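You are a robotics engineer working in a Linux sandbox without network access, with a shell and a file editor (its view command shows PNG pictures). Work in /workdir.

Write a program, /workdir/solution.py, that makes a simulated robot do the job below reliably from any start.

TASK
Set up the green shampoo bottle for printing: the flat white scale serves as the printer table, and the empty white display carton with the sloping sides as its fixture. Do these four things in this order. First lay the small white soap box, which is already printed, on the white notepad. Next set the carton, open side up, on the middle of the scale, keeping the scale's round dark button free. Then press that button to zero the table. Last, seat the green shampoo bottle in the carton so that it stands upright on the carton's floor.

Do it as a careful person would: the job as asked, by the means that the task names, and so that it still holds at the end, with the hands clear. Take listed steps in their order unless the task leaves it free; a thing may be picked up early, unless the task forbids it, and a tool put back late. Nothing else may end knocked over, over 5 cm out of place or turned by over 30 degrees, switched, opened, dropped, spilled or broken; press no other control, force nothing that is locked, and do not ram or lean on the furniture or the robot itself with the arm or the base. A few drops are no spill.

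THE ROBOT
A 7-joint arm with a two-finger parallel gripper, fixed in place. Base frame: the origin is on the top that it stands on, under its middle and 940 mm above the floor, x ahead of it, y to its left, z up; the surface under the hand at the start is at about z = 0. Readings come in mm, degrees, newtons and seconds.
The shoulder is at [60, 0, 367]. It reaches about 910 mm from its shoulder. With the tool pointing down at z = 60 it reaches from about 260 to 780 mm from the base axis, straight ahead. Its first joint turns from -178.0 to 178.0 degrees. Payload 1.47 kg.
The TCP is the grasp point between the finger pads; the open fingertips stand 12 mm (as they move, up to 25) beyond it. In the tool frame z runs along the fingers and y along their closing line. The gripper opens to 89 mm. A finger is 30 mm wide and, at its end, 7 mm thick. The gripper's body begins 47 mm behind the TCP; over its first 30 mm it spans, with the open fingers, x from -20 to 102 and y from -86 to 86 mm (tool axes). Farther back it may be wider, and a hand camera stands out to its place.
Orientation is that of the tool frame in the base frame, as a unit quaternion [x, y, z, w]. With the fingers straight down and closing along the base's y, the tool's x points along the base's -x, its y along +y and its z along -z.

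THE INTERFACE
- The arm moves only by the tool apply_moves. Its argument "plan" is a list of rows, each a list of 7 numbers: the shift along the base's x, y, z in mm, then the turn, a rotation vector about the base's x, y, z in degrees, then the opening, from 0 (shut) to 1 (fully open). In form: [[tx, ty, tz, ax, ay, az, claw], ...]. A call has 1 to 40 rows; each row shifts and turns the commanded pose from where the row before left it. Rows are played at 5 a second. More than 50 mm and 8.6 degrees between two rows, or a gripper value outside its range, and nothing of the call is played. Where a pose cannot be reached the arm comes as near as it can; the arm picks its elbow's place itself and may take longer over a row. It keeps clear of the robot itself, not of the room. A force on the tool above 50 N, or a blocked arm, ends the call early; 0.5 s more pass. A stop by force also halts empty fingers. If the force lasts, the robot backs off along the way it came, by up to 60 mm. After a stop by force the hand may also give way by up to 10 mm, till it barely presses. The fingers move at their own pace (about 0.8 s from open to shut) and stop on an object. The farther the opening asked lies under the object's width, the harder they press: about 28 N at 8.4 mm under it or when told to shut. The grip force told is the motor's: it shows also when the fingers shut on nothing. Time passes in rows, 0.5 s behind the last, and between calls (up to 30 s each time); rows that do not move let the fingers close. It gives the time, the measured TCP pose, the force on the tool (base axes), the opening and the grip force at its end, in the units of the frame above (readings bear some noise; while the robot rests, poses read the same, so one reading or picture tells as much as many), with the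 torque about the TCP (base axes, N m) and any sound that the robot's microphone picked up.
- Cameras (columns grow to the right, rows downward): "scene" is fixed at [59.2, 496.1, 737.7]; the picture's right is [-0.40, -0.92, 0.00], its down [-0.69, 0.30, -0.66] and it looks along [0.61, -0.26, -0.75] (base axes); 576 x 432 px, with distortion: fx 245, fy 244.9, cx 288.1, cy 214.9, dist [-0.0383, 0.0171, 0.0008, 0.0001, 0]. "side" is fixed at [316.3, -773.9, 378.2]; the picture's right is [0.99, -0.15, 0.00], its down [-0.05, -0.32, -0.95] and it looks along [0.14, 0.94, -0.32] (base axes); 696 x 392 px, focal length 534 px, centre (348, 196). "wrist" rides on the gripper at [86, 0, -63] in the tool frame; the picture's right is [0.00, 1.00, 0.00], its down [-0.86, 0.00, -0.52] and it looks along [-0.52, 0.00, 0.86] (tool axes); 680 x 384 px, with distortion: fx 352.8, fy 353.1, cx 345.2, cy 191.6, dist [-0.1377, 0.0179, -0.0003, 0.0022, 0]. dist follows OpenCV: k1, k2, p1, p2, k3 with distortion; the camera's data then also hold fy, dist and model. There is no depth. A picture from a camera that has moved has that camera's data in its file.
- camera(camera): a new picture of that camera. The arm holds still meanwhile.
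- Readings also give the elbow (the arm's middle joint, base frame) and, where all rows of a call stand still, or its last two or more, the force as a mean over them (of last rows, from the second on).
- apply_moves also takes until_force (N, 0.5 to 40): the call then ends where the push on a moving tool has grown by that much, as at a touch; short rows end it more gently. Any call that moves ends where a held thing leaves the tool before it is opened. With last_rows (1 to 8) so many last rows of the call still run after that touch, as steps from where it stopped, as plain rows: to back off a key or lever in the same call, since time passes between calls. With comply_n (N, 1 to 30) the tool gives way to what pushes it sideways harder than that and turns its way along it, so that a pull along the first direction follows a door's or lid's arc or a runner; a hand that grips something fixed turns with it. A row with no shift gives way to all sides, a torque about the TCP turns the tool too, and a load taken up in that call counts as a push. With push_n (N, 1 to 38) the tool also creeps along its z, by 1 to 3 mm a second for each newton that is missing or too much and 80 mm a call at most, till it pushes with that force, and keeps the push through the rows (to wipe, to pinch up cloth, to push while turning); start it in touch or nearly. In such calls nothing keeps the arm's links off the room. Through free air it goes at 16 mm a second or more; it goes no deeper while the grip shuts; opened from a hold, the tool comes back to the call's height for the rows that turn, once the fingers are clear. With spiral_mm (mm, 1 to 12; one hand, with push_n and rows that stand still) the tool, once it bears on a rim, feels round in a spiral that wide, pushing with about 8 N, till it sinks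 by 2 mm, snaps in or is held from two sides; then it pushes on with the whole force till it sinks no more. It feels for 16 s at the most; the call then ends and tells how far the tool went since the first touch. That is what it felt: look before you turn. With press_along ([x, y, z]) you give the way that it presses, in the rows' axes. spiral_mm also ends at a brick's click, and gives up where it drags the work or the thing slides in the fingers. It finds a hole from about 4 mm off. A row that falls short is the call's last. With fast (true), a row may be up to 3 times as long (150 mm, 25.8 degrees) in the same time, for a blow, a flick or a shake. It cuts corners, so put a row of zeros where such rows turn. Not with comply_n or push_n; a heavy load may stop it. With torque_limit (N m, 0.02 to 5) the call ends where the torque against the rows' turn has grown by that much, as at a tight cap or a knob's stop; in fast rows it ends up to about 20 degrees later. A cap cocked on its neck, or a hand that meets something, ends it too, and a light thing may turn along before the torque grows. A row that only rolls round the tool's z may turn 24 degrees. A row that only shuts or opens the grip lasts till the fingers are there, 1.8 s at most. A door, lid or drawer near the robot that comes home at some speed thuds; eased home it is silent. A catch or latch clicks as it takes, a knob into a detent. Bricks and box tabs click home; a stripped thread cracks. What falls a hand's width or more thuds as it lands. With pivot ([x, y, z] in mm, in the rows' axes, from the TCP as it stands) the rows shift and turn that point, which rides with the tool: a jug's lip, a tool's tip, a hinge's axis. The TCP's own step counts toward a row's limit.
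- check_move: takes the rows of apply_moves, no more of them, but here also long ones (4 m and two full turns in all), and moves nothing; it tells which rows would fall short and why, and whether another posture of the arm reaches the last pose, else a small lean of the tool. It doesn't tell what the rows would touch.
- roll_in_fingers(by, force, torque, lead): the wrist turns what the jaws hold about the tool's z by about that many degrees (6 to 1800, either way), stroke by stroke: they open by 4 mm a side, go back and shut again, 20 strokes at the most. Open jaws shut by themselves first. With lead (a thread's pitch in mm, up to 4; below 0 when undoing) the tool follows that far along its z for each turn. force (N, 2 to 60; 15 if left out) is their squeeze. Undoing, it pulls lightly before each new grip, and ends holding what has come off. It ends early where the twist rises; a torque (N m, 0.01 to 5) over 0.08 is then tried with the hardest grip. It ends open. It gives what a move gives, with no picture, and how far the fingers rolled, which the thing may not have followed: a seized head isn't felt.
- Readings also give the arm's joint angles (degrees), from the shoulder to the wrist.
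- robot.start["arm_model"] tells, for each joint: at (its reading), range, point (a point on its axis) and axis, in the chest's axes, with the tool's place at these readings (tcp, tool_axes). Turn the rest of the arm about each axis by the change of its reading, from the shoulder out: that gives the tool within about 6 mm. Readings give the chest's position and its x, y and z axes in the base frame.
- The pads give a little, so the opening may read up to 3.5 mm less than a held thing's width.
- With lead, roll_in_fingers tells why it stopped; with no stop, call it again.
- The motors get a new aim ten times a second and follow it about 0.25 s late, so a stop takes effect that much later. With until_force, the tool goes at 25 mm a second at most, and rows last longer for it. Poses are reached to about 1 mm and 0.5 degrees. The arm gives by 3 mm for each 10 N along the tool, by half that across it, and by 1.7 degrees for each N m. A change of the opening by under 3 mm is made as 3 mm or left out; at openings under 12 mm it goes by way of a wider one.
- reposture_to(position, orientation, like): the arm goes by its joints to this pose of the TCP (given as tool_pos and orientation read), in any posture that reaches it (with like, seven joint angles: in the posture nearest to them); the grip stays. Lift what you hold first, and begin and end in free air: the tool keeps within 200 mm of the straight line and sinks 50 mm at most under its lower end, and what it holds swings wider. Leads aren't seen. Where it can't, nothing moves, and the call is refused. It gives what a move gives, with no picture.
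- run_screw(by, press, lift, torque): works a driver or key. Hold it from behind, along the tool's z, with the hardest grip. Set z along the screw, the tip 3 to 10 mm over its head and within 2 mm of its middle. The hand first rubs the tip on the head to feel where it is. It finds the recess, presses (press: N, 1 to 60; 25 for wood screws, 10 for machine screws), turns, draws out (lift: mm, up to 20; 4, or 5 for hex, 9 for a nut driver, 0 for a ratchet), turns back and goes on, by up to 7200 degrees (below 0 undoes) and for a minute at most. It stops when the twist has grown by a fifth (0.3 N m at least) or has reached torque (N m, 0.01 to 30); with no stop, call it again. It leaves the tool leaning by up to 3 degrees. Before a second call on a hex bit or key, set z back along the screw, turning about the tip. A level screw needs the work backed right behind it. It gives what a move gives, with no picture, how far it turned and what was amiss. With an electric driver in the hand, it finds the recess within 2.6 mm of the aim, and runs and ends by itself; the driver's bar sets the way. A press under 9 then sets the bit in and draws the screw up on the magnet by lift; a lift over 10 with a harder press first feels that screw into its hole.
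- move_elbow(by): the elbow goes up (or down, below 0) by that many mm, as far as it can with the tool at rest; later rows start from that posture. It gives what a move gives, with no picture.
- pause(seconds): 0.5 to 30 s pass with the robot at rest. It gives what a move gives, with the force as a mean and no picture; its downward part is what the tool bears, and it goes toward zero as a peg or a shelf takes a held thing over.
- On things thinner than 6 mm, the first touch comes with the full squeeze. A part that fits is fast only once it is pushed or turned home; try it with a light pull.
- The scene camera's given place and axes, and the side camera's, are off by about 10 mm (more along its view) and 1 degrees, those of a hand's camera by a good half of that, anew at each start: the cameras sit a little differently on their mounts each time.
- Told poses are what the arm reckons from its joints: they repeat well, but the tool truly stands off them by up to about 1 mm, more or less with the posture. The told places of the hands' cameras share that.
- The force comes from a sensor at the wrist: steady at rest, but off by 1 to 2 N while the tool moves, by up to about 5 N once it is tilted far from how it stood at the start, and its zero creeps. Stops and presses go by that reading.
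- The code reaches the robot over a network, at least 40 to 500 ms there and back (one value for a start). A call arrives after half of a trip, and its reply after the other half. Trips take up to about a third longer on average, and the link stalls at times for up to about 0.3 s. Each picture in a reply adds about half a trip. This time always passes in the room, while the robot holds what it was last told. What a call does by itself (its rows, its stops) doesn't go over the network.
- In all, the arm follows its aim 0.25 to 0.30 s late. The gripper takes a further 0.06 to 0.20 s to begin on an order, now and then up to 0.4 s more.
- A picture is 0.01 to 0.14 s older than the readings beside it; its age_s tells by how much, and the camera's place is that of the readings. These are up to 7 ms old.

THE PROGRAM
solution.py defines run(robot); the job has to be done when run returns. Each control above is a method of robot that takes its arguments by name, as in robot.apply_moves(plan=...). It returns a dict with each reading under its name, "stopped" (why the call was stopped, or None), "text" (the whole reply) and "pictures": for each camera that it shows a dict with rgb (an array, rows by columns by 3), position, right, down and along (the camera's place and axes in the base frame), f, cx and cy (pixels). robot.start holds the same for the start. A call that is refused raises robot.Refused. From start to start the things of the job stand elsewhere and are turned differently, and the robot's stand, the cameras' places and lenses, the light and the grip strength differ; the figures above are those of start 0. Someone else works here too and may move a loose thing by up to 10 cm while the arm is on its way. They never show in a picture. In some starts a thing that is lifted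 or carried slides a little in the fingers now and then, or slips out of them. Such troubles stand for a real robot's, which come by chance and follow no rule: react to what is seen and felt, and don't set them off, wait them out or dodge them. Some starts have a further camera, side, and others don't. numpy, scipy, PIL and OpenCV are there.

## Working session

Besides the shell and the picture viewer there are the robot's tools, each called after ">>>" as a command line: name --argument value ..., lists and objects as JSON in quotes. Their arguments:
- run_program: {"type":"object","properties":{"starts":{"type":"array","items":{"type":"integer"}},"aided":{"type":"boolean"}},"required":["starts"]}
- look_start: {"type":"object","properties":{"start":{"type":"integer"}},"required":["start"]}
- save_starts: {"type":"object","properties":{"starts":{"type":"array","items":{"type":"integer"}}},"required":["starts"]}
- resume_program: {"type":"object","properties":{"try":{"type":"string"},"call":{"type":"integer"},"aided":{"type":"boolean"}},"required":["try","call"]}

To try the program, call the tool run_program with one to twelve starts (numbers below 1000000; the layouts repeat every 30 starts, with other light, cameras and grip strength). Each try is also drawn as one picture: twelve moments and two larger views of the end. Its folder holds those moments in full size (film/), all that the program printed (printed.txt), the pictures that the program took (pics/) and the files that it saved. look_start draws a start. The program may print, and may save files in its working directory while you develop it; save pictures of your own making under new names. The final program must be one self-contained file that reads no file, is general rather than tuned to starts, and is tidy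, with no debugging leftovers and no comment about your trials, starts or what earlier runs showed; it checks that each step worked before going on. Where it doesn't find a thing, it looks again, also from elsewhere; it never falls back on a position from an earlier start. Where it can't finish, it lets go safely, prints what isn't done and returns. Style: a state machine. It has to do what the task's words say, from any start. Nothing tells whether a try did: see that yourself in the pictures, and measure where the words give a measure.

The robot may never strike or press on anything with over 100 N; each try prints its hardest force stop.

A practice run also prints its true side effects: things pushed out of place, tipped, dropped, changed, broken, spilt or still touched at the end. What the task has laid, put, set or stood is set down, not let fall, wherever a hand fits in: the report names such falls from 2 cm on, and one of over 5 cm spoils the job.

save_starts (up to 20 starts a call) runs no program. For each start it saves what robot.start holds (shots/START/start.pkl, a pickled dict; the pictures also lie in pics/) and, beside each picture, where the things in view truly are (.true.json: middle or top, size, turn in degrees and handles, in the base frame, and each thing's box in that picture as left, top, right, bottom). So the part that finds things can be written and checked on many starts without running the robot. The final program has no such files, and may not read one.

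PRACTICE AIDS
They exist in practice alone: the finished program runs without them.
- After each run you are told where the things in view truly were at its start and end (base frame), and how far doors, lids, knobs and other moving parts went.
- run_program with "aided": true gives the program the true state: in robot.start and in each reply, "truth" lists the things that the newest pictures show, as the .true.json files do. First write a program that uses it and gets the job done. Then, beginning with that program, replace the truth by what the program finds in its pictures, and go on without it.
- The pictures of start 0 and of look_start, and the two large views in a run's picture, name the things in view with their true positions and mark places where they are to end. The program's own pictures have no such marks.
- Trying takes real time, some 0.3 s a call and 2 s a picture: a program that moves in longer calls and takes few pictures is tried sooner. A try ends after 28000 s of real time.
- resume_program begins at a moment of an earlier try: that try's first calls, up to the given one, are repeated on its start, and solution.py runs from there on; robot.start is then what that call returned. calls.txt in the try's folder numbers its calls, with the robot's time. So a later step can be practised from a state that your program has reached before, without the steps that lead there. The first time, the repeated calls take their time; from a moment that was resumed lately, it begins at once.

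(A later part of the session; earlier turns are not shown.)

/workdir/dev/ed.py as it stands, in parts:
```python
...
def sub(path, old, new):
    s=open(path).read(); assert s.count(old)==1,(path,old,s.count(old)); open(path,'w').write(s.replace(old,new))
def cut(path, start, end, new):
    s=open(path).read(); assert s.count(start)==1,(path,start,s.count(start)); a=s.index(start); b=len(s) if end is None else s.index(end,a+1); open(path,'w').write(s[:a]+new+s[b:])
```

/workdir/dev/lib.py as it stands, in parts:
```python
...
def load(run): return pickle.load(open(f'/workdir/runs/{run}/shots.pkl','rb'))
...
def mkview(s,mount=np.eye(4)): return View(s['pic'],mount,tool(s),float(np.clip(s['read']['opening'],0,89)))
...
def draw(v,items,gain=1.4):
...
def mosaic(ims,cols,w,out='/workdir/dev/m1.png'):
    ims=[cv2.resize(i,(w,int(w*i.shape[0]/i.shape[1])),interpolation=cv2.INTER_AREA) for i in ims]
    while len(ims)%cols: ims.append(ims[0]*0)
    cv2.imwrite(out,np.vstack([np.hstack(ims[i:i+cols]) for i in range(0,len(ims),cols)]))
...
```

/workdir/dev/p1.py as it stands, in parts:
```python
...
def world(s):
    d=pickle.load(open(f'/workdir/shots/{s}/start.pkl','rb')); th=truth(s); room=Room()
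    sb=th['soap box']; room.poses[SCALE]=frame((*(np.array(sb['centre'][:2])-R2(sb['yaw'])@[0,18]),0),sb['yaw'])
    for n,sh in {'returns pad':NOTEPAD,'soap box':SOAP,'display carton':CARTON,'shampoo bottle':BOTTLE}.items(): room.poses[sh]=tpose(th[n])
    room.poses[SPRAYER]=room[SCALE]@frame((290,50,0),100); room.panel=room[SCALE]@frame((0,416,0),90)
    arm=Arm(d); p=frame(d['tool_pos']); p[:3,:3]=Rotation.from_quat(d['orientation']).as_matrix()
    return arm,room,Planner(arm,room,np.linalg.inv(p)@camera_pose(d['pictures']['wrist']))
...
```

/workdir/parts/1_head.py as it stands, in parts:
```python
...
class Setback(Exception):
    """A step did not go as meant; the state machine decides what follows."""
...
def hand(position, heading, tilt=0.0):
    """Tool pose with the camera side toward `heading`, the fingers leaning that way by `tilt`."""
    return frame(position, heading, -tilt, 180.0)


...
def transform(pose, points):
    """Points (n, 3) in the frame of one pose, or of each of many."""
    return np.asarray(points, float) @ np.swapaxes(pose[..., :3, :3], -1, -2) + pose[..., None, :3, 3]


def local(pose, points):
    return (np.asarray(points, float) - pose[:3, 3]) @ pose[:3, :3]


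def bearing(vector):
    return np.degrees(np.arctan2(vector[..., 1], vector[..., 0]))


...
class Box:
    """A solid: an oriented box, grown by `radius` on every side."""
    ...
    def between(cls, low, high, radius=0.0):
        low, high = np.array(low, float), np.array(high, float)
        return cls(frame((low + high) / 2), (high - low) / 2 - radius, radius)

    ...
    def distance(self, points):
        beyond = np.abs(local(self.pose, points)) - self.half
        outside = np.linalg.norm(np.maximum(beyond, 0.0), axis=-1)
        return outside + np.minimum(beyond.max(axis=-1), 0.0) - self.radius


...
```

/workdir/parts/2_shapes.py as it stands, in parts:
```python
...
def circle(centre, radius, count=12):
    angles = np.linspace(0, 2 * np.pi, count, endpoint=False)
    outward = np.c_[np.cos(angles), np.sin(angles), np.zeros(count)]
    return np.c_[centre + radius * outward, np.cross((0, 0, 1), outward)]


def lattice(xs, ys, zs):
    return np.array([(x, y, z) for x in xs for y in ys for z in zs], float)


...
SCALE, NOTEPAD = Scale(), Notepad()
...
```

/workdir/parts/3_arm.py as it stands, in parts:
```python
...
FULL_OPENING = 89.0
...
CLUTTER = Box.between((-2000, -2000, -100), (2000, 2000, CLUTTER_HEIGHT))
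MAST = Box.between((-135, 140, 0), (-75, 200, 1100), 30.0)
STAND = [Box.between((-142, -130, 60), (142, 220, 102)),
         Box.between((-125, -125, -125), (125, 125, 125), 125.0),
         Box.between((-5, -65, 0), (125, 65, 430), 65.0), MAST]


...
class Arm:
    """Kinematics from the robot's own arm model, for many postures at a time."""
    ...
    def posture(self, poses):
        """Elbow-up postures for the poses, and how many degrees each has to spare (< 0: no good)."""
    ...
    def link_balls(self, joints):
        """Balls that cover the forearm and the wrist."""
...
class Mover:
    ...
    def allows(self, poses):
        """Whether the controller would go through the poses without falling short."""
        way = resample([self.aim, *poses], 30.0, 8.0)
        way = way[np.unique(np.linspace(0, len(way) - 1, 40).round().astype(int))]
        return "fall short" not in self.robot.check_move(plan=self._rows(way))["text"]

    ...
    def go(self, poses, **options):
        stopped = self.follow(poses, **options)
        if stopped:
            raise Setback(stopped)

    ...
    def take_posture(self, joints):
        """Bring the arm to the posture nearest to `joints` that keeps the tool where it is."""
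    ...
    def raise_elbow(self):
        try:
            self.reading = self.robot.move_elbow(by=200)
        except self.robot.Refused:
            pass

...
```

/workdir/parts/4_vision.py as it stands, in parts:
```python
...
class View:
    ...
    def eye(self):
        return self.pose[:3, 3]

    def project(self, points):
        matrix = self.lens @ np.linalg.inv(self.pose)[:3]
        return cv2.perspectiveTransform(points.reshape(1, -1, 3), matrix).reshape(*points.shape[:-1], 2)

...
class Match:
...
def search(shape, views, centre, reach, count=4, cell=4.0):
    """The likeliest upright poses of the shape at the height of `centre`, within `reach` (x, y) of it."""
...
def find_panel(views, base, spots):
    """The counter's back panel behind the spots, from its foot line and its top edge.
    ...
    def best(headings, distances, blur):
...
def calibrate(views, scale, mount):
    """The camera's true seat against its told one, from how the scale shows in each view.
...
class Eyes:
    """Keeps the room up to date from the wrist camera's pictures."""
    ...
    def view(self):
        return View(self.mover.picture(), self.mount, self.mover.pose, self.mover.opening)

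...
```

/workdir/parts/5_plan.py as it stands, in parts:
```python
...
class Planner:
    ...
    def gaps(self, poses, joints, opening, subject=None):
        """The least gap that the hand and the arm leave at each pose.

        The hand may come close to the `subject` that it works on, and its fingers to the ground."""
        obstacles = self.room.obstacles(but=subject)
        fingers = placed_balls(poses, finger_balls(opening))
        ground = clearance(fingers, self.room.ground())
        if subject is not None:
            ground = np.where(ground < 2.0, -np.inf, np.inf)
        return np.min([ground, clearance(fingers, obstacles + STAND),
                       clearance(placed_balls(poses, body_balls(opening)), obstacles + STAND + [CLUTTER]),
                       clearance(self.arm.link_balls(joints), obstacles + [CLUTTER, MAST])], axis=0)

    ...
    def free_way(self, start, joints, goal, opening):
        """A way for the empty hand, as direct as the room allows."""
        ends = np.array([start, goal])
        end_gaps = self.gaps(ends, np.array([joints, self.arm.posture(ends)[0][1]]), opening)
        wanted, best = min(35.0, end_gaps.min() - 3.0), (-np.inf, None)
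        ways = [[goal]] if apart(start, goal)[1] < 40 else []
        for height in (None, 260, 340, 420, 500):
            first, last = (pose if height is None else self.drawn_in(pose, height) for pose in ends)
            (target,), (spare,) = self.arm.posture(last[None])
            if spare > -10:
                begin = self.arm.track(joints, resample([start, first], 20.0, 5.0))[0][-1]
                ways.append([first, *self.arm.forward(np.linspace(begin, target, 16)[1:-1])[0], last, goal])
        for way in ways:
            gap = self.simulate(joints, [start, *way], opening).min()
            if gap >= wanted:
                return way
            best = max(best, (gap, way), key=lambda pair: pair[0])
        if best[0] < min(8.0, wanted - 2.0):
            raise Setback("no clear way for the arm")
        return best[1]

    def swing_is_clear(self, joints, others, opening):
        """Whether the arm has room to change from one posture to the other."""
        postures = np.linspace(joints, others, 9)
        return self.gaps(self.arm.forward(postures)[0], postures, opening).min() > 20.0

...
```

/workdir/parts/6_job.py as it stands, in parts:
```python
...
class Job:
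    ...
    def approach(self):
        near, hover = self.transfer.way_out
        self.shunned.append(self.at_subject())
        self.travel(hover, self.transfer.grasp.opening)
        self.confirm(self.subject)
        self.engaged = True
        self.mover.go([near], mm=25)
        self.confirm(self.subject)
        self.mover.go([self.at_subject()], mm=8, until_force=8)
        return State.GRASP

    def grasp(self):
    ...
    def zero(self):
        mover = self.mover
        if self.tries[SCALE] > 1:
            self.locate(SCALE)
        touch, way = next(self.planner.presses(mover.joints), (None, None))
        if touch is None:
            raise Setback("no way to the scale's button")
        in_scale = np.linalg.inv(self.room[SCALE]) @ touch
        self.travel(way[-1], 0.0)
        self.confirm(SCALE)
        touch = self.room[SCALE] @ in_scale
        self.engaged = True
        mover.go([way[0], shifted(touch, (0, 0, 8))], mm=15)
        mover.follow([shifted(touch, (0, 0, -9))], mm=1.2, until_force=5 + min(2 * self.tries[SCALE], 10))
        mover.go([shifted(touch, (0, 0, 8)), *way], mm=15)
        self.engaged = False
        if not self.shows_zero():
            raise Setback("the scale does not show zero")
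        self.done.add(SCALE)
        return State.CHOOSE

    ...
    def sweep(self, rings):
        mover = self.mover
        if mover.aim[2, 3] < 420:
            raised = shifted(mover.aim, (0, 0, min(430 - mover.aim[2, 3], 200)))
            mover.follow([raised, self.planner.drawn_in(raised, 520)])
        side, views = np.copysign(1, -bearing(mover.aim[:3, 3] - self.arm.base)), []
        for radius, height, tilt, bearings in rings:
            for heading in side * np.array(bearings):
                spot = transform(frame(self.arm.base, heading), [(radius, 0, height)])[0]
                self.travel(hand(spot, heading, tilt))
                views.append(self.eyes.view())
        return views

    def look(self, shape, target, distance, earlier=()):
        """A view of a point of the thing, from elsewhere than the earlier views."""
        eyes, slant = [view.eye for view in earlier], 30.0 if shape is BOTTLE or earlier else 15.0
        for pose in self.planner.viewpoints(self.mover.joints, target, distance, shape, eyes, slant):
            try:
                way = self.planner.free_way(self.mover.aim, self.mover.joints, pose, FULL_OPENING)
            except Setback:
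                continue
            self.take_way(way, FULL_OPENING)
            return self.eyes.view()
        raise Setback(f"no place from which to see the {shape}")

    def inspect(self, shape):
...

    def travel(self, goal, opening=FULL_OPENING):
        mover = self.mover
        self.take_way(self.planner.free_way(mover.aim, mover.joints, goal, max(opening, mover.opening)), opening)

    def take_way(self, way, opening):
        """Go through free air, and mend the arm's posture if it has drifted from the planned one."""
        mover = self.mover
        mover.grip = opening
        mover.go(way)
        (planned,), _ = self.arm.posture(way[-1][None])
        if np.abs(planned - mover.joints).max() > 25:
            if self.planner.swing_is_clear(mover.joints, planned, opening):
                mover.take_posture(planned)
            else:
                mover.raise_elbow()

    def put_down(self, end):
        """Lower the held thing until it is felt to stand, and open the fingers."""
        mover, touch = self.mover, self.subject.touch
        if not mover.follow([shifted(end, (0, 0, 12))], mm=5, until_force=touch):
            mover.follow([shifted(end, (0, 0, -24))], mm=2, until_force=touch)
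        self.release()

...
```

```bash
cd /workdir && cat dev/wrap.py dev/build.sh dev/p1.py dev/lib.py dev/rep.py dev/ed.py; ls runs | tail -30
```

```text
# ======== dev wrapper
import pickle, time, traceback
TRUE={'kitchen scale':SCALE,'returns pad':NOTEPAD,'soap box':SOAP,'display carton':CARTON,'shampoo bottle':BOTTLE,'spray bottle':SPRAYER}
class D: shots=[]; raw={}; state=''; f=None; job=None; rob=None; moved={}
def L(*a):
    t=D.job.mover.reading['time'] if D.job else 0
    D.f.write(f'{t:6.1f} '+' '.join(str(x) for x in a).replace("the force on the tool changed by as much as was asked; the commanded pose now lies on the row's line, as far along as the tool got",'touch')+'\n'); D.f.flush()
def note(truth):
    for t in truth or []:
        if t['name'] in TRUE and 'centre' in t:
            sh=TRUE[t['name']]; old=D.raw.get(sh); D.raw[sh]=t
            if old and (np.abs(np.subtract(old['centre'],t['centre'])).max()>3): L('   [truth]',sh,old['centre'],old.get('yaw'),'->',t['centre'],t.get('yaw'),'tilt',t.get('tilt'))
def verr(sh,p):
    t=D.raw.get(sh)
    if not t: return ''
    return f"err {(sh.middle(p)-t['centre']).round().astype(int)} {'' if sh is BOTTLE or 'yaw' not in t else round(wrap(bearing(p[:3,0])-t['yaw']))}"
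def _picture(self):
    r=self.robot.camera(camera='wrist'); note(r.get('truth')); p=dict(r['pictures']['wrist'])
    D.shots.append(dict(tag=f'{D.state} {D.job.subject or ""}',pic=p,truth=r.get('truth'),known={str(k):v for k,v in D.raw.items()},room={str(k):v for k,v in D.job.room.poses.items()},mount=D.job.eyes.mount,panel=D.job.room.panel,read={k:v for k,v in self.reading.items() if k not in('pictures','truth')}))
    return p
Mover.picture=_picture
def patch(cls,name,after):
    f=getattr(cls,name)
    def g(self,*a,**k):
        r=f(self,*a,**k); after(self,r,*a,**k); return r
    setattr(cls,name,g)
def _find(self,r,sh,views):
    p=self.room[sh]; m=Match(sh,p,views,self.room.screens(sh))
    L(f'   find {sh} #{len(D.shots)-1} n{len(views)} {r} m {m(p[None],1.8)[0]:.2f} cov {m.cover:.2f} at',p[:3,3].round().astype(int),verr(sh,p))
patch(Eyes,'find',_find)
patch(Eyes,'candidates',lambda s,r,sh,views,*a: len(views)>3 and L(f'   cands {sh}',[(p[:3,3].round().astype(int).tolist(),round(m,2)) for p,m in r][:3],verr(sh,r[0][0]) if r else ''))
patch(Eyes,'align',lambda s,r,views,g: L('   align',r,s.mount[:3,3].round(1),Rotation.from_matrix(s.mount[:3,:3]).as_rotvec(degrees=True).round(2),verr(SCALE,s.room[SCALE]) if r else ''))
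patch(Eyes,'take_stock',lambda s,r,views: L('   panel',None if s.room.panel is None or SCALE not in s.room else (local(s.room.panel,s.room[SCALE][:3,3])[0].round(),round(wrap(bearing(s.room.panel[:3,0])-bearing(s.room[SCALE][:3,0])),1))))
patch(Mover,'follow',lambda s,r,poses,**k: r and L('   stop:','touch' if 'changed by as much' in r else r[:140],'dz',(s.pose[2,3]-poses[-1][2,3]).round(1),'F',s.reading['wrist_force'],'open',s.reading['opening']))
patch(Mover,'set_grip',lambda s,r,o: L('   grip',o,'->',s.reading['opening']))
patch(Mover,'take_posture',lambda s,r,j: L('   reposture',s.joints.round()))
patch(Mover,'raise_elbow',lambda s,r: L('   elbow',s.joints.round()))
patch(Planner,'carry_way',lambda s,r,sh,g,st,j,en: D.state=='carry' and L('   way',None if r is None else [round((p@np.linalg.inv(g.pose))[2,3]) for p in r[::3]],'grasp',g.pose[:3,3].round(),'tilt',round(np.degrees(np.arcsin(g.pose[2,0]))),'J',j.round()))
def _state(name):
    f=getattr(Job,name)
    def g(self):
        D.state=name
        if name!='choose': L(name.upper(),self.subject or '')
        try: return f(self)
        except Exception as e: L('!! SETBACK',type(e).__name__,e); raise
    setattr(Job,name,g)
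for _s in State:
    if _s is not State.END: _state(_s.name.lower())
def run(robot):
    _rp=robot.reposture_to
    def rp(**k):
        try: return _rp(**k)
        except robot.Refused as e: L('   refused reposture',str(e)[:150],D.job.mover.joints.round(),np.round(k['like'])); raise
    try: robot.reposture_to=rp
    except Exception: pass
    D.f=open('dev.txt','w'); note(robot.start.get('truth')); t0=time.process_time()
    try:
        D.job=Job(robot); D.job.run()
    except Exception: L(traceback.format_exc()); raise
    finally:
        L('END done',[str(s) for s in D.job.done],'cpu',round(time.process_time()-t0),'pics',len(D.shots),'setbacks',D.job.setbacks)
        pickle.dump(D.shots,open('shots.pkl','wb'))
cd /workdir; cat parts/[1-6]_*.py > solution.py; [ "$1" = dev ] && cat dev/wrap.py >> solution.py; python -m py_compile solution.py; wc -l solution.py
exec(open('/workdir/dev/lib.py').read())
sys.path.insert(0,'/workdir/dev'); from tr import truth,R2
def world(s):
    d=pickle.load(open(f'/workdir/shots/{s}/start.pkl','rb')); th=truth(s); room=Room()
    sb=th['soap box']; room.poses[SCALE]=frame((*(np.array(sb['centre'][:2])-R2(sb['yaw'])@[0,18]),0),sb['yaw'])
    for n,sh in {'returns pad':NOTEPAD,'soap box':SOAP,'display carton':CARTON,'shampoo bottle':BOTTLE}.items(): room.poses[sh]=tpose(th[n])
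    room.poses[SPRAYER]=room[SCALE]@frame((290,50,0),100); room.panel=room[SCALE]@frame((0,416,0),90)
    arm=Arm(d); p=frame(d['tool_pos']); p[:3,:3]=Rotation.from_quat(d['orientation']).as_matrix()
    return arm,room,Planner(arm,room,np.linalg.inv(p)@camera_pose(d['pictures']['wrist']))
def tilt(p): return round(np.degrees(np.arcsin(p[2,0])))
if __name__=='__main__':
  for s in eval(sys.argv[1]):
    arm,room,pl=world(s); q=arm.posture(hand((450,0,400),0,20)[None])[0][0]; o=f'{s:2d}'
    for sh in (SOAP,CARTON,BOTTLE):
        t0=time.time(); seats=sh.seats()
        if sh is CARTON: seats=[(st,c+10*(room[SCALE]@st)[:3,1]@unit(room[BOTTLE][:3,3]-room[SCALE][:3,3])) for st,c in seats]
        tr=next(pl.transfers(sh,room[sh.support],seats,q),None)
        if tr is None: o+=f' | {sh} NONE {time.time()-t0:.0f}s'; continue
        st,en=room[sh]@tr.grasp.pose,room[sh.support]@tr.seat@tr.grasp.pose; (a,b),sp=arm.posture(np.array([st,en])); g=pl.gaps(np.array([st,en]),np.array([a,b]),tr.grasp.opening,sh)
        w=np.array(pl.carry_way(sh,tr.grasp,st,a,en))@np.linalg.inv(tr.grasp.pose)
        o+=f' | {sh.name[:4]} {time.time()-t0:.0f}s t{tilt(tr.grasp.pose)} gap{g.round()} sp{sp.round()} h{w[:,2,3].max():.0f}'
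        if sh is SOAP: o+=f' m{SOAP.margin(tr.seat):.0f}'
        if sh is CARTON: o+=f' y{bearing(tr.seat[:3,0]):.0f}'
        room.poses[sh]=room[sh.support]@tr.seat
        wo=pl.way_out(en,b,tr.grasp.release,sh,sh.middle(room[sh]))
        if wo is None: o+=' NOWAYOUT'
        assert room.misfit(sh)<1,(sh,room.misfit(sh))
        assert apart(room.settled(sh,room[sh]),room[sh])[0]<.1
        if sh is CARTON:
            pr=next(pl.presses(q),None); o+=' press '+('NONE' if pr is None else str(tilt(pr[0])))
    print(o,flush=True)
import sys,pickle,time,glob,os
exec(''.join(open('/workdir/parts/'+n).read() for n in ('1_head.py','2_shapes.py','3_arm.py','4_vision.py','5_plan.py')))
np.set_printoptions(precision=2,suppress=True,linewidth=220)
NAMES={'scale':SCALE,'notepad':NOTEPAD,'soap box':SOAP,'carton':CARTON,'shampoo bottle':BOTTLE,'spray bottle':SPRAYER}
def load(run): return pickle.load(open(f'/workdir/runs/{run}/shots.pkl','rb'))
def tpose(t): return frame((*t['centre'][:2],t['foot_top_z'][0]),t['yaw'])
def tool(s):
    p=frame(s['read']['tool_pos']); p[:3,:3]=Rotation.from_quat(s['read']['orientation']).as_matrix(); return p
def mkview(s,mount=np.eye(4)): return View(s['pic'],mount,tool(s),float(np.clip(s['read']['opening'],0,89)))
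def known(s): return {NAMES[k]:tpose(t) for k,t in s['known'].items() if k in NAMES and 'yaw' in t and 'foot_top_z' in t}
def err(p,t,sym=360):
    d=p[:3,3]-t[:3,3]; a=(bearing(p[:3,0])-bearing(t[:3,0])+sym/2)%sym-sym/2
    return f'd {d.round(1)} yaw {a:5.1f} tilt {np.degrees(np.arccos(min(p[2,2],1))):.1f}'
def draw(v,items,gain=1.4):
    im=np.clip(255*(v.rgb/255*gain)**.75,0,255).astype(np.uint8)[...,::-1].copy(); im[v.clear==0]//=2
    for sh,p,col in items:
        eye=local(p,v.eye)
        for c in sh.cues(eye):
            h=sh.hidden(eye,c.points[:,:3])
            if h.all(): continue
            for u in v.project(transform(p,c.points[~h,:3])):
                if np.abs(u).max()<3000: cv2.circle(im,(int(u[0]*16),int(u[1]*16)),14,col,-1,cv2.LINE_AA,4)
    return im
def mosaic(ims,cols,w,out='/workdir/dev/m1.png'):
    ims=[cv2.resize(i,(w,int(w*i.shape[0]/i.shape[1])),interpolation=cv2.INTER_AREA) for i in ims]
    while len(ims)%cols: ims.append(ims[0]*0)
    cv2.imwrite(out,np.vstack([np.hstack(ims[i:i+cols]) for i in range(0,len(ims),cols)]))
RUNS=['005_start0','006_start1','006_start3','006_start5','006_start6','006_start10']
def rview(s): return mkview(s,s['mount'])
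def rroom(s):
    r=Room(); r.poses={NAMES[k]:v for k,v in s['room'].items()}; r.panel=s['panel']; return r
def show(items,cols=3,w=640,gain=1.3,raw=False):
    ims=[]; cache={}
    for run,i in items:
        if run not in cache: cache[run]=load(run)
        s=cache[run][i]; v=rview(s); K=known(s)
        im=draw(v,[] if raw else [(NAMES[k],p,(0,255,255)) for k,p in s['room'].items() if local(v.pose,p[:3,3])[2]>20],gain)
        cv2.putText(im,f'{run} #{i} {s["tag"]}',(5,20),0,.6,(0,255,0),1); ims.append(im)
    mosaic(ims,cols,w)
import sys,re,glob
for d in sorted(sum([glob.glob(f'/workdir/runs/{a}*') for a in sys.argv[1:]],[])):
    try: ls=open(d+'/dev.txt').read().splitlines()
    except FileNotFoundError: print(d,'no log'); continue
    print('==',d.split('/')[-1]); mins={}; st=''; worst=0
    for l in ls:
        w=l.split()
        if len(w)>1 and re.fullmatch('[A-Z_]+',w[1]): st=w[1]
        m=re.search(r'find (.*?) #(\d+) n(\d) (\w+) m ([-\d.]+) cov ([\d.]+).*?(?:err \[(.*?)\]\s*(-?\d*))?$',l)
        if m:
            e=max([abs(int(x)) for x in (m[7] or '0').split()][:2]); ok=m[4]=='True'
            if ok and m[3]=='2': mins[m[1]]=min(mins.get(m[1],9),float(m[5]))
            if ok and e<=6: worst=max(worst,e)
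            if (ok and e>6) or (not ok and float(m[6])>.5): print(st[:5],l[:130])
        elif '[truth]' in l:
            t=l.split('tilt')[-1].strip()
            if st in('APPROACH','SURVEY','ZERO','REVIEW','GRASP') or t=='None' or int(t)>4: print(st[:5],l[:130])
        elif 'cands' in l:
            ms=re.findall(r'\], ([\d.]+)\)',l); e=re.search(r'err \[(.*?)\]',l)
            if not ms or (e and max(abs(int(x)) for x in e[1].split()[:2])>12) or (len(ms)>1 and float(ms[0])-float(ms[1])<.08) or st!='SURVEY': print(l[:170])
        elif 'panel' in l:
            if 'None' in l or abs(float(re.findall(r'-?[\d.]+(?=\))',l)[0])+416)>4: print(l)
        elif 'stop:' in l:
            dz=float(re.search(r'dz (\S+)',l)[1])
            if 'touch' not in l or st not in('SET_DOWN','ZERO') or (st=='SET_DOWN' and not 18<dz<36) or (st=='ZERO' and not 5<dz<9): print(st[:5],l[:190])
        elif '!!' in l or 'END' in l or 'refused' in l or 'Traceback' in l or 'align False' in l or not re.match(r'\s*[\d.]+ ',l): print(l[:230])
    print('   min2',{k[:4]:v for k,v in mins.items()},'worst',worst)
H,S,A,V,P,J=['/workdir/parts/'+n for n in ('1_head.py','2_shapes.py','3_arm.py','4_vision.py','5_plan.py','6_job.py')]
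def sub(path, old, new):
    s=open(path).read(); assert s.count(old)==1,(path,old,s.count(old)); open(path,'w').write(s.replace(old,new))
def cut(path, start, end, new):
    s=open(path).read(); assert s.count(start)==1,(path,start,s.count(start)); a=s.index(start); b=len(s) if end is None else s.index(end,a+1); open(path,'w').write(s[:a]+new+s[b:])
002_start0
003_start0
004_start0
005_start0
006_start1
006_start10
006_start2
006_start3
006_start5
006_start6
007_start6
007_start7
008_start11
008_start12
008_start2
008_start4
008_start8
008_start9
009_start13
009_start14
009_start15
009_start2
009_start9
```

```bash
cd /workdir && for s in 9 13 14 15; do echo == $s; head -20 runs/009_start$s/dev.txt; done; cat > dev/t1.py <<'E'
exec(open('/workdir/dev/lib.py').read())
for s in (9,13,14,15):
    sh=load(f'009_start{s}'); d=pickle.load(open(f'/workdir/shots/{s}/start.pkl','rb')); arm=Arm(d)
    print(s,arm.base)
    for x in sh[:9]:
        q=np.array(x['read']['joint angles']); b=arm.link_balls(q[None])
        print('  ',np.round(x['read']['tool_pos']),q.round(),'mast',(MAST.distance(b[0,:,:3])-b[0,:,3]).round(), x['read']['elbow'])
E
python dev/t1.py
```

```text
== 9
   0.0 SURVEY 
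   8.6    reposture [ 67. -31.   0. 103.   1.  64.  -0.]
  15.8    reposture [  0. -31.   0. 103.  -0.  64.   0.]
  22.8    elbow [-46. -32. -12. 102. -14.  65.  10.]
  26.9    elbow [-71. -30.  -6. 122.  -4.  68.   4.]
  29.6 !! SETBACK Setback no clear way for the arm
  29.6 RECOVER 
  29.6 SURVEY 
  36.1 !! SETBACK Setback no clear way for the arm
  36.1 RECOVER 
  36.1 GIVE_UP 
  36.1 END done [] cpu 4 pics 9 setbacks 2
== 13
   0.0 SURVEY 
   8.8    reposture [ 67. -30.   0. 103.   0.  64.  -0.]
  16.4    reposture [ -0. -30.   0. 103.   0.  64.  -0.]
  23.7    elbow [-47. -32. -12. 102. -13.  65.   9.]
  28.0    elbow [-72. -30.  -6. 122.  -4.  68.   3.]
  31.1 !! SETBACK Setback no clear way for the arm
  31.1 RECOVER 
  31.1 SURVEY 
  37.8 !! SETBACK Setback no clear way for the arm
  37.8 RECOVER 
  37.8 GIVE_UP 
  37.8 END done [] cpu 4 pics 9 setbacks 2
== 14
   0.0 SURVEY 
   8.5    reposture [ 68. -30.   0. 103.   0.  64.  -0.]
  14.9    reposture [  0. -30.   0. 103.   0.  64.  -0.]
  21.1    elbow [-47. -32. -12. 102. -13.  65.   9.]
  25.1    elbow [-72. -30.  -6. 122.  -4.  68.   3.]
  27.6 !! SETBACK Setback no clear way for the arm
  27.6 RECOVER 
  27.6 SURVEY 
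  33.5 !! SETBACK Setback no clear way for the arm
  33.5 RECOVER 
  33.5 GIVE_UP 
  33.5 END done [] cpu 4 pics 9 setbacks 2
== 15
   0.0 SURVEY 
  13.8    elbow [-26. -32.  15. 102.  16.  66. -11.]
  18.4    reposture [ 33. -30.   1. 103.   0.  64.  -0.]
  25.0    reposture [ 78. -29.   2. 122.   1.  68.  -1.]
  32.1    reposture [  0. -29.  -0. 122.   0.  68.  -0.]
  34.8 !! SETBACK Setback no clear way for the arm
  34.8 RECOVER 
  34.8 SURVEY 
  39.5    elbow [-47. -32. -12. 103. -13.  65.   9.]
  49.2    reposture [ 33. -30.   1. 103.   0.  64.  -0.]
  55.7    reposture [ 78. -30.   2. 122.   1.  68.  -1.]
  62.8    reposture [ -0. -29.   0. 122.   0.  68.   0.]
  65.5 !! SETBACK Setback no clear way for the arm
  65.5 RECOVER 
  65.5 GIVE_UP 
  65.5 END done [] cpu 7 pics 18 setbacks 2
9 [59.9  0.   0. ]
   [219. 394. 700.] [ 67. -31.   0. 103.   1.  64.  -0.] mast [179. 135. 117. 155. 108. 215.] [19.9, -96.0, 646.0]
   [412. 238. 700.] [ 50. -31.  -9. 102. -10.  65.   7.] mast [163. 165. 193. 257. 219. 310.] [-0.9, -87.1, 644.8]
   [485.   0. 699.] [  0. -31.   0. 103.  -0.  64.   0.] mast [ 66. 138. 221. 316. 300. 350.] [-43.9, 0.0, 645.9]
   [ 412. -238.  700.] [-16. -32. -10. 103. -11.  64.   8.] mast [ 45. 149. 248. 350. 345. 373.] [-47.0, 21.0, 644.0]
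   [ 219. -394.  700.] [-46. -32. -12. 102. -14.  65.  10.] mast [ 12. 131. 236. 341. 353. 346.] [-24.0, 72.0, 643.0]
   [ 129. -394.  500.] [-71. -30.  -6. 122.  -4.  68.   4.] mast [ 34. 148. 261. 376. 398. 372.] [22.0, 93.0, 646.9]
   [ 367. -257.  500.] [-51. -30.   8. 122.   5.  68.  -4.] mast [ 23. 159. 280. 399. 410. 405.] [2.8, 84.0, 646.9]
   [ 218. -395.  700.] [-65. -30.  -2. 102.  -2.  64.   1.] mast [ 27. 137. 239. 343. 363. 341.] [13.9, 91.8, 646.2]
   [ 412. -238.  700.] [-48. -31.   8. 103.   9.  64.  -6.] mast [ 16. 136. 242. 347. 355. 357.] [-4.8, 85.0, 644.9]
13 [60.1  0.   0. ]
   [220. 394. 700.] [ 67. -30.   0. 103.   0.  64.  -0.] mast [178. 135. 117. 155. 108. 215.] [20.1, -96.0, 645.9]
   [413. 238. 700.] [ 51. -31. -10. 102. -10.  65.   7.] mast [164. 167. 195. 258. 220. 311.] [-0.0, -88.0, 644.9]
   [485.   0. 699.] [ -0. -30.   0. 103.   0.  64.  -0.] mast [ 66. 139. 222. 317. 301. 351.] [-43.0, 0.0, 646.1]
   [ 412. -238.  700.] [-16. -31. -10. 102. -11.  65.   8.] mast [ 45. 150. 249. 351. 346. 373.] [-45.9, 20.9, 645.0]
   [ 219. -394.  700.] [-47. -32. -12. 102. -13.  65.   9.] mast [ 12. 132. 236. 341. 354. 347.] [-23.1, 72.0, 644.1]
   [ 130. -394.  500.] [-72. -30.  -6. 122.  -4.  68.   3.] mast [ 35. 149. 262. 377. 399. 372.] [23.0, 93.0, 647.1]
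   [ 367. -257.  500.] [-51. -30.   8. 122.   6.  68.  -4.] mast [ 24. 160. 281. 400. 411. 406.] [3.0, 82.8, 647.1]
   [ 219. -395.  700.] [-64. -30.  -2. 103.  -2.  64.   1.] mast [ 27. 137. 239. 343. 363. 341.] [14.0, 93.1, 645.8]
   [ 412. -238.  700.] [-50. -31.   9. 103.  10.  64.  -7.] mast [ 16. 137. 242. 348. 356. 357.] [-4.0, 86.9, 644.2]
14 [60.  0.  0.]
   [219. 393. 700.] [ 68. -30.   0. 103.   0.  64.  -0.] mast [179. 136. 117. 156. 108. 216.] [20.8, -95.9, 645.9]
   [413. 238. 700.] [ 51. -31. -10. 102. -11.  65.   8.] mast [164. 167. 194. 258. 219. 311.] [0.0, -88.9, 645.0]
   [485.  -0. 699.] [  0. -30.   0. 103.   0.  64.  -0.] mast [ 66. 139. 222. 317. 301. 351.] [-43.0, 0.0, 645.9]
   [ 412. -238.  700.] [-16. -31. -10. 102. -11.  65.   8.] mast [ 45. 149. 248. 350. 345. 373.] [-46.0, 21.0, 644.0]
   [ 219. -394.  700.] [-47. -32. -12. 102. -13.  65.   9.] mast [ 13. 132. 237. 342. 355. 347.] [-22.1, 73.1, 644.0]
   [ 129. -394.  500.] [-72. -30.  -6. 122.  -4.  68.   3.] mast [ 34. 148. 261. 376. 398. 372.] [23.0, 93.0, 647.1]
   [ 367. -258.  500.] [-52. -30.   8. 122.   6.  68.  -5.] mast [ 24. 160. 281. 400. 411. 406.] [4.1, 83.1, 646.9]
   [ 218. -395.  700.] [-65. -30.  -2. 102.  -2.  64.   1.] mast [ 28. 138. 240. 343. 363. 341.] [13.9, 90.8, 647.2]
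   [ 412. -238.  700.] [-48. -31.   8. 103.   9.  64.  -6.] mast [ 16. 137. 243. 348. 356. 358.] [-4.8, 85.1, 644.9]
15 [60.  0.  0.]
   [ 219. -394.  700.] [-59. -31.  -5. 103.  -6.  64.   4.] mast [ 19. 133. 237. 341. 359. 341.] [0.9, 87.9, 645.0]
   [ 413. -238.  700.] [-43. -30.   5. 102.   5.  64.  -4.] mast [ 18. 138. 243. 349. 355. 361.] [-12.7, 74.0, 645.9]
   [485.   0. 700.] [-26. -32.  15. 102.  16.  66. -11.] mast [ 13. 113. 210. 311. 305. 335.] [-36.0, 61.9, 642.0]
   [413. 238. 699.] [ 33. -30.   1. 103.   0.  64.  -0.] mast [124. 136. 176. 250. 217. 299.] [-27.0, -55.9, 646.2]
   [218. 394. 700.] [ 48. -32.  11. 103.  13.  65.  -9.] mast [144. 104.  95. 145. 103. 202.] [-21.0, -75.0, 644.1]
   [130. 394. 500.] [ 78. -29.   2. 122.   1.  68.  -1.] mast [186. 121.  89. 135.  91. 193.] [36.9, -95.1, 647.8]
   [367. 256. 500.] [ 57. -30. -12. 122.  -8.  69.   7.] mast [173. 170. 203. 278. 240. 330.] [13.0, -93.2, 645.8]
   [460.   0. 499.] [  0. -29.  -0. 122.   0.  68.  -0.] mast [ 68. 154. 254. 363. 349. 394.] [-37.0, -0.1, 647.9]
   [ 366. -258.  500.] [-20. -31. -15. 122. -10.  69.   8.] mast [ 44. 168. 284. 400. 396. 421.] [-45.0, 23.0, 645.0]
```

```bash
cd /workdir && cat > dev/t2.py <<'E'
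exec(open('/workdir/dev/ed.py').read())
sub(P,"obstacles + [CLUTTER, MAST])], axis=0)","obstacles + [CLUTTER])], axis=0)")
sub(A,"MAST = Box.between((-135, 140, 0), (-75, 200, 1100), 30.0)\n","")
sub(A,"         Box.between((-5, -65, 0), (125, 65, 430), 65.0), MAST]","         Box.between((-5, -65, 0), (125, 65, 430), 65.0),\n         Box.between((-135, 140, 0), (-75, 200, 1100), 30.0)]")
sub(P,'''"""A way for the empty hand, as direct as the room allows."""''','''"""A way for the empty hand, as direct as the room allows, or None."""''')
sub(P,'''        if best[0] < min(8.0, wanted - 2.0):
            raise Setback("no clear way for the arm")
        return best[1]
''','''        return best[1] if best[0] >= min(8.0, wanted - 2.0) else None
''')
sub(J,'''                self.travel(hand(spot, heading, tilt))
                views.append(self.eyes.view())
        return views
''','''                if self.travel(hand(spot, heading, tilt)):
                    views.append(self.eyes.view())
        if not views:
            raise Setback("no place from which to look round")
        return views
''')
sub(J,'''            try:
                way = self.planner.free_way(self.mover.aim, self.mover.joints, pose, FULL_OPENING)
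            except Setback:
                continue
            self.take_way(way, FULL_OPENING)
            return self.eyes.view()
''','''            if self.travel(pose):
                return self.eyes.view()
''')
cut(J,"    def travel(self, goal","    def put_down(",'''    def travel(self, goal, opening=FULL_OPENING):
        """Go to the goal through free air and mend the arm's posture there. Returns whether there was a way."""
        mover = self.mover
        way = self.planner.free_way(mover.aim, mover.joints, goal, max(opening, mover.opening))
        if way is None:
            return False
        mover.grip = opening
        mover.go(way)
        (planned,), _ = self.arm.posture(goal[None])
        if np.abs(planned - mover.joints).max() > 25:
            if self.planner.swing_is_clear(mover.joints, planned, opening):
                mover.take_posture(planned)
            else:
                mover.raise_elbow()
        return True

''')
sub(J,'''        self.travel(hover, self.transfer.grasp.opening)
''','''        if not self.travel(hover, self.transfer.grasp.opening):
            raise Setback(f"no clear way to the {self.subject}")
''')
sub(J,'''        if touch is None:
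            raise Setback("no way to the scale's button")
        in_scale = np.linalg.inv(self.room[SCALE]) @ touch
        self.travel(way[-1], 0.0)
''','''        if touch is None or not self.travel(way[-1], 0.0):
            raise Setback("no clear way to the scale's button")
        in_scale = np.linalg.inv(self.room[SCALE]) @ touch
''')
E
python dev/t2.py; cat > dev/t1.py <<'E'
exec(open('/workdir/dev/p1.py').read().split("if __name__")[0])
import glob
for run in ['009_start2','009_start15','009_start9','009_start13','009_start14','008_start4','008_start8','008_start11','008_start12','007_start6','007_start7']:
    sh=load(run); s=int(run.split('start')[1]); arm,room,pl=world(s)
    sv=[x for x in sh if x['tag'].startswith('survey')]
    views=[mkview(x) for x in sv]
    n=min(10,len(views))
    g=search(SCALE,views[:n],Eyes.AHEAD,Eyes.ALL_ROUND,cell=6.0)[0]
    r=calibrate(views[:n],g,np.eye(4))
    if r is None: print(run,'no cal'); continue
    o=run
    for m,vs in ((r[0],views[:n]),(sh[-1]['mount'],views[:n]),(sh[-1]['mount'],views)):
        for v in views: v.pose=v.told@m
        t0=time.time(); p=find_panel(vs,arm.base,[room[SCALE][:3,3]])
        o+=' | '+('None' if p is None else f"{[round(local(p,transform(room[SCALE],[(x,416,0)])[0])[0]) for x in (-300,0,300)]} {time.time()-t0:.1f}s")
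    print(o, len(views), round(local(room.panel,arm.base)[0]), round(bearing(room.panel[:3,0])))
E
python dev/t1.py
```

```text
009_start2 | [-17, -15, -12] 2.6s | [-14, -14, -14] 1.7s | [-14, -16, -17] 3.0s 12 -546 90
009_start15 no cal
009_start9 | [-2, 0, 3] 3.0s | [-23, -26, -30] 2.3s | [-23, -26, -30] 2.5s 9 -496 90
009_start13 | [-1036, -1039, -1042] 3.2s | [-1040, -1044, -1048] 2.4s | [-1040, -1044, -1048] 2.1s 9 -596 90
009_start14 | [4, 6, 7] 2.7s | [-16, -16, -16] 1.8s | [-16, -16, -16] 1.7s 9 -596 90
008_start4 | [-2, -2, -2] 3.1s | [-2, -2, -2] 2.2s | [-2, -2, -2] 2.8s 12 -604 45
008_start8 | [-2, 0, 3] 3.0s | [1, 0, -2] 1.9s | [1, 0, -2] 3.3s 12 -496 90
008_start11 | [-2, -2, -2] 2.8s | [-2, -2, -2] 1.9s | [-2, -2, -2] 3.3s 12 -546 90
008_start12 | [0, -2, -3] 3.8s | [-2, -2, -2] 2.3s | [-2, -2, -2] 3.3s 12 -596 90
007_start6 | [2, 2, 2] 3.1s | [2, 2, 2] 1.9s | [2, 2, 2] 3.8s 12 -604 45
007_start7 | None | None | [2, 2, 2] 7.4s 24 -646 90
```

```bash
cd /workdir && cat > dev/t1.py <<'E'
exec(open('/workdir/dev/p1.py').read().split("if __name__")[0])
ims=[]
for run,idx in (('009_start2',(0,1,5,6)),('009_start13',(0,1)),('008_start11',(0,5))):
    sh=load(run); s=int(run.split('start')[1]); arm,room,pl=world(s)
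    sv=[x for x in sh if x['tag'].startswith('survey')][:10]
    sv.sort(key=lambda x:-x['read']['tool_pos'][1]-x['read']['tool_pos'][2]*.5)
    views=[mkview(x) for x in sv]
    r=calibrate(views,room[SCALE],np.eye(4))
    for v in views[:len(idx)]:
        v.pose=v.told@r[0]
        im=draw(v,[],1.2)
        for z in (0,383):
            for u in v.project(transform(room.panel,lattice([0],np.linspace(-700,700,36),[z]))):
                if np.abs(u).max()<3000: cv2.circle(im,(int(u[0]),int(u[1])),1,(0,0,255),-1)
        cv2.putText(im,run,(5,20),0,.6,(0,255,0),1); ims.append(im)
mosaic(ims,2,816)
E
python dev/t1.py
```

```text
(no output)
```

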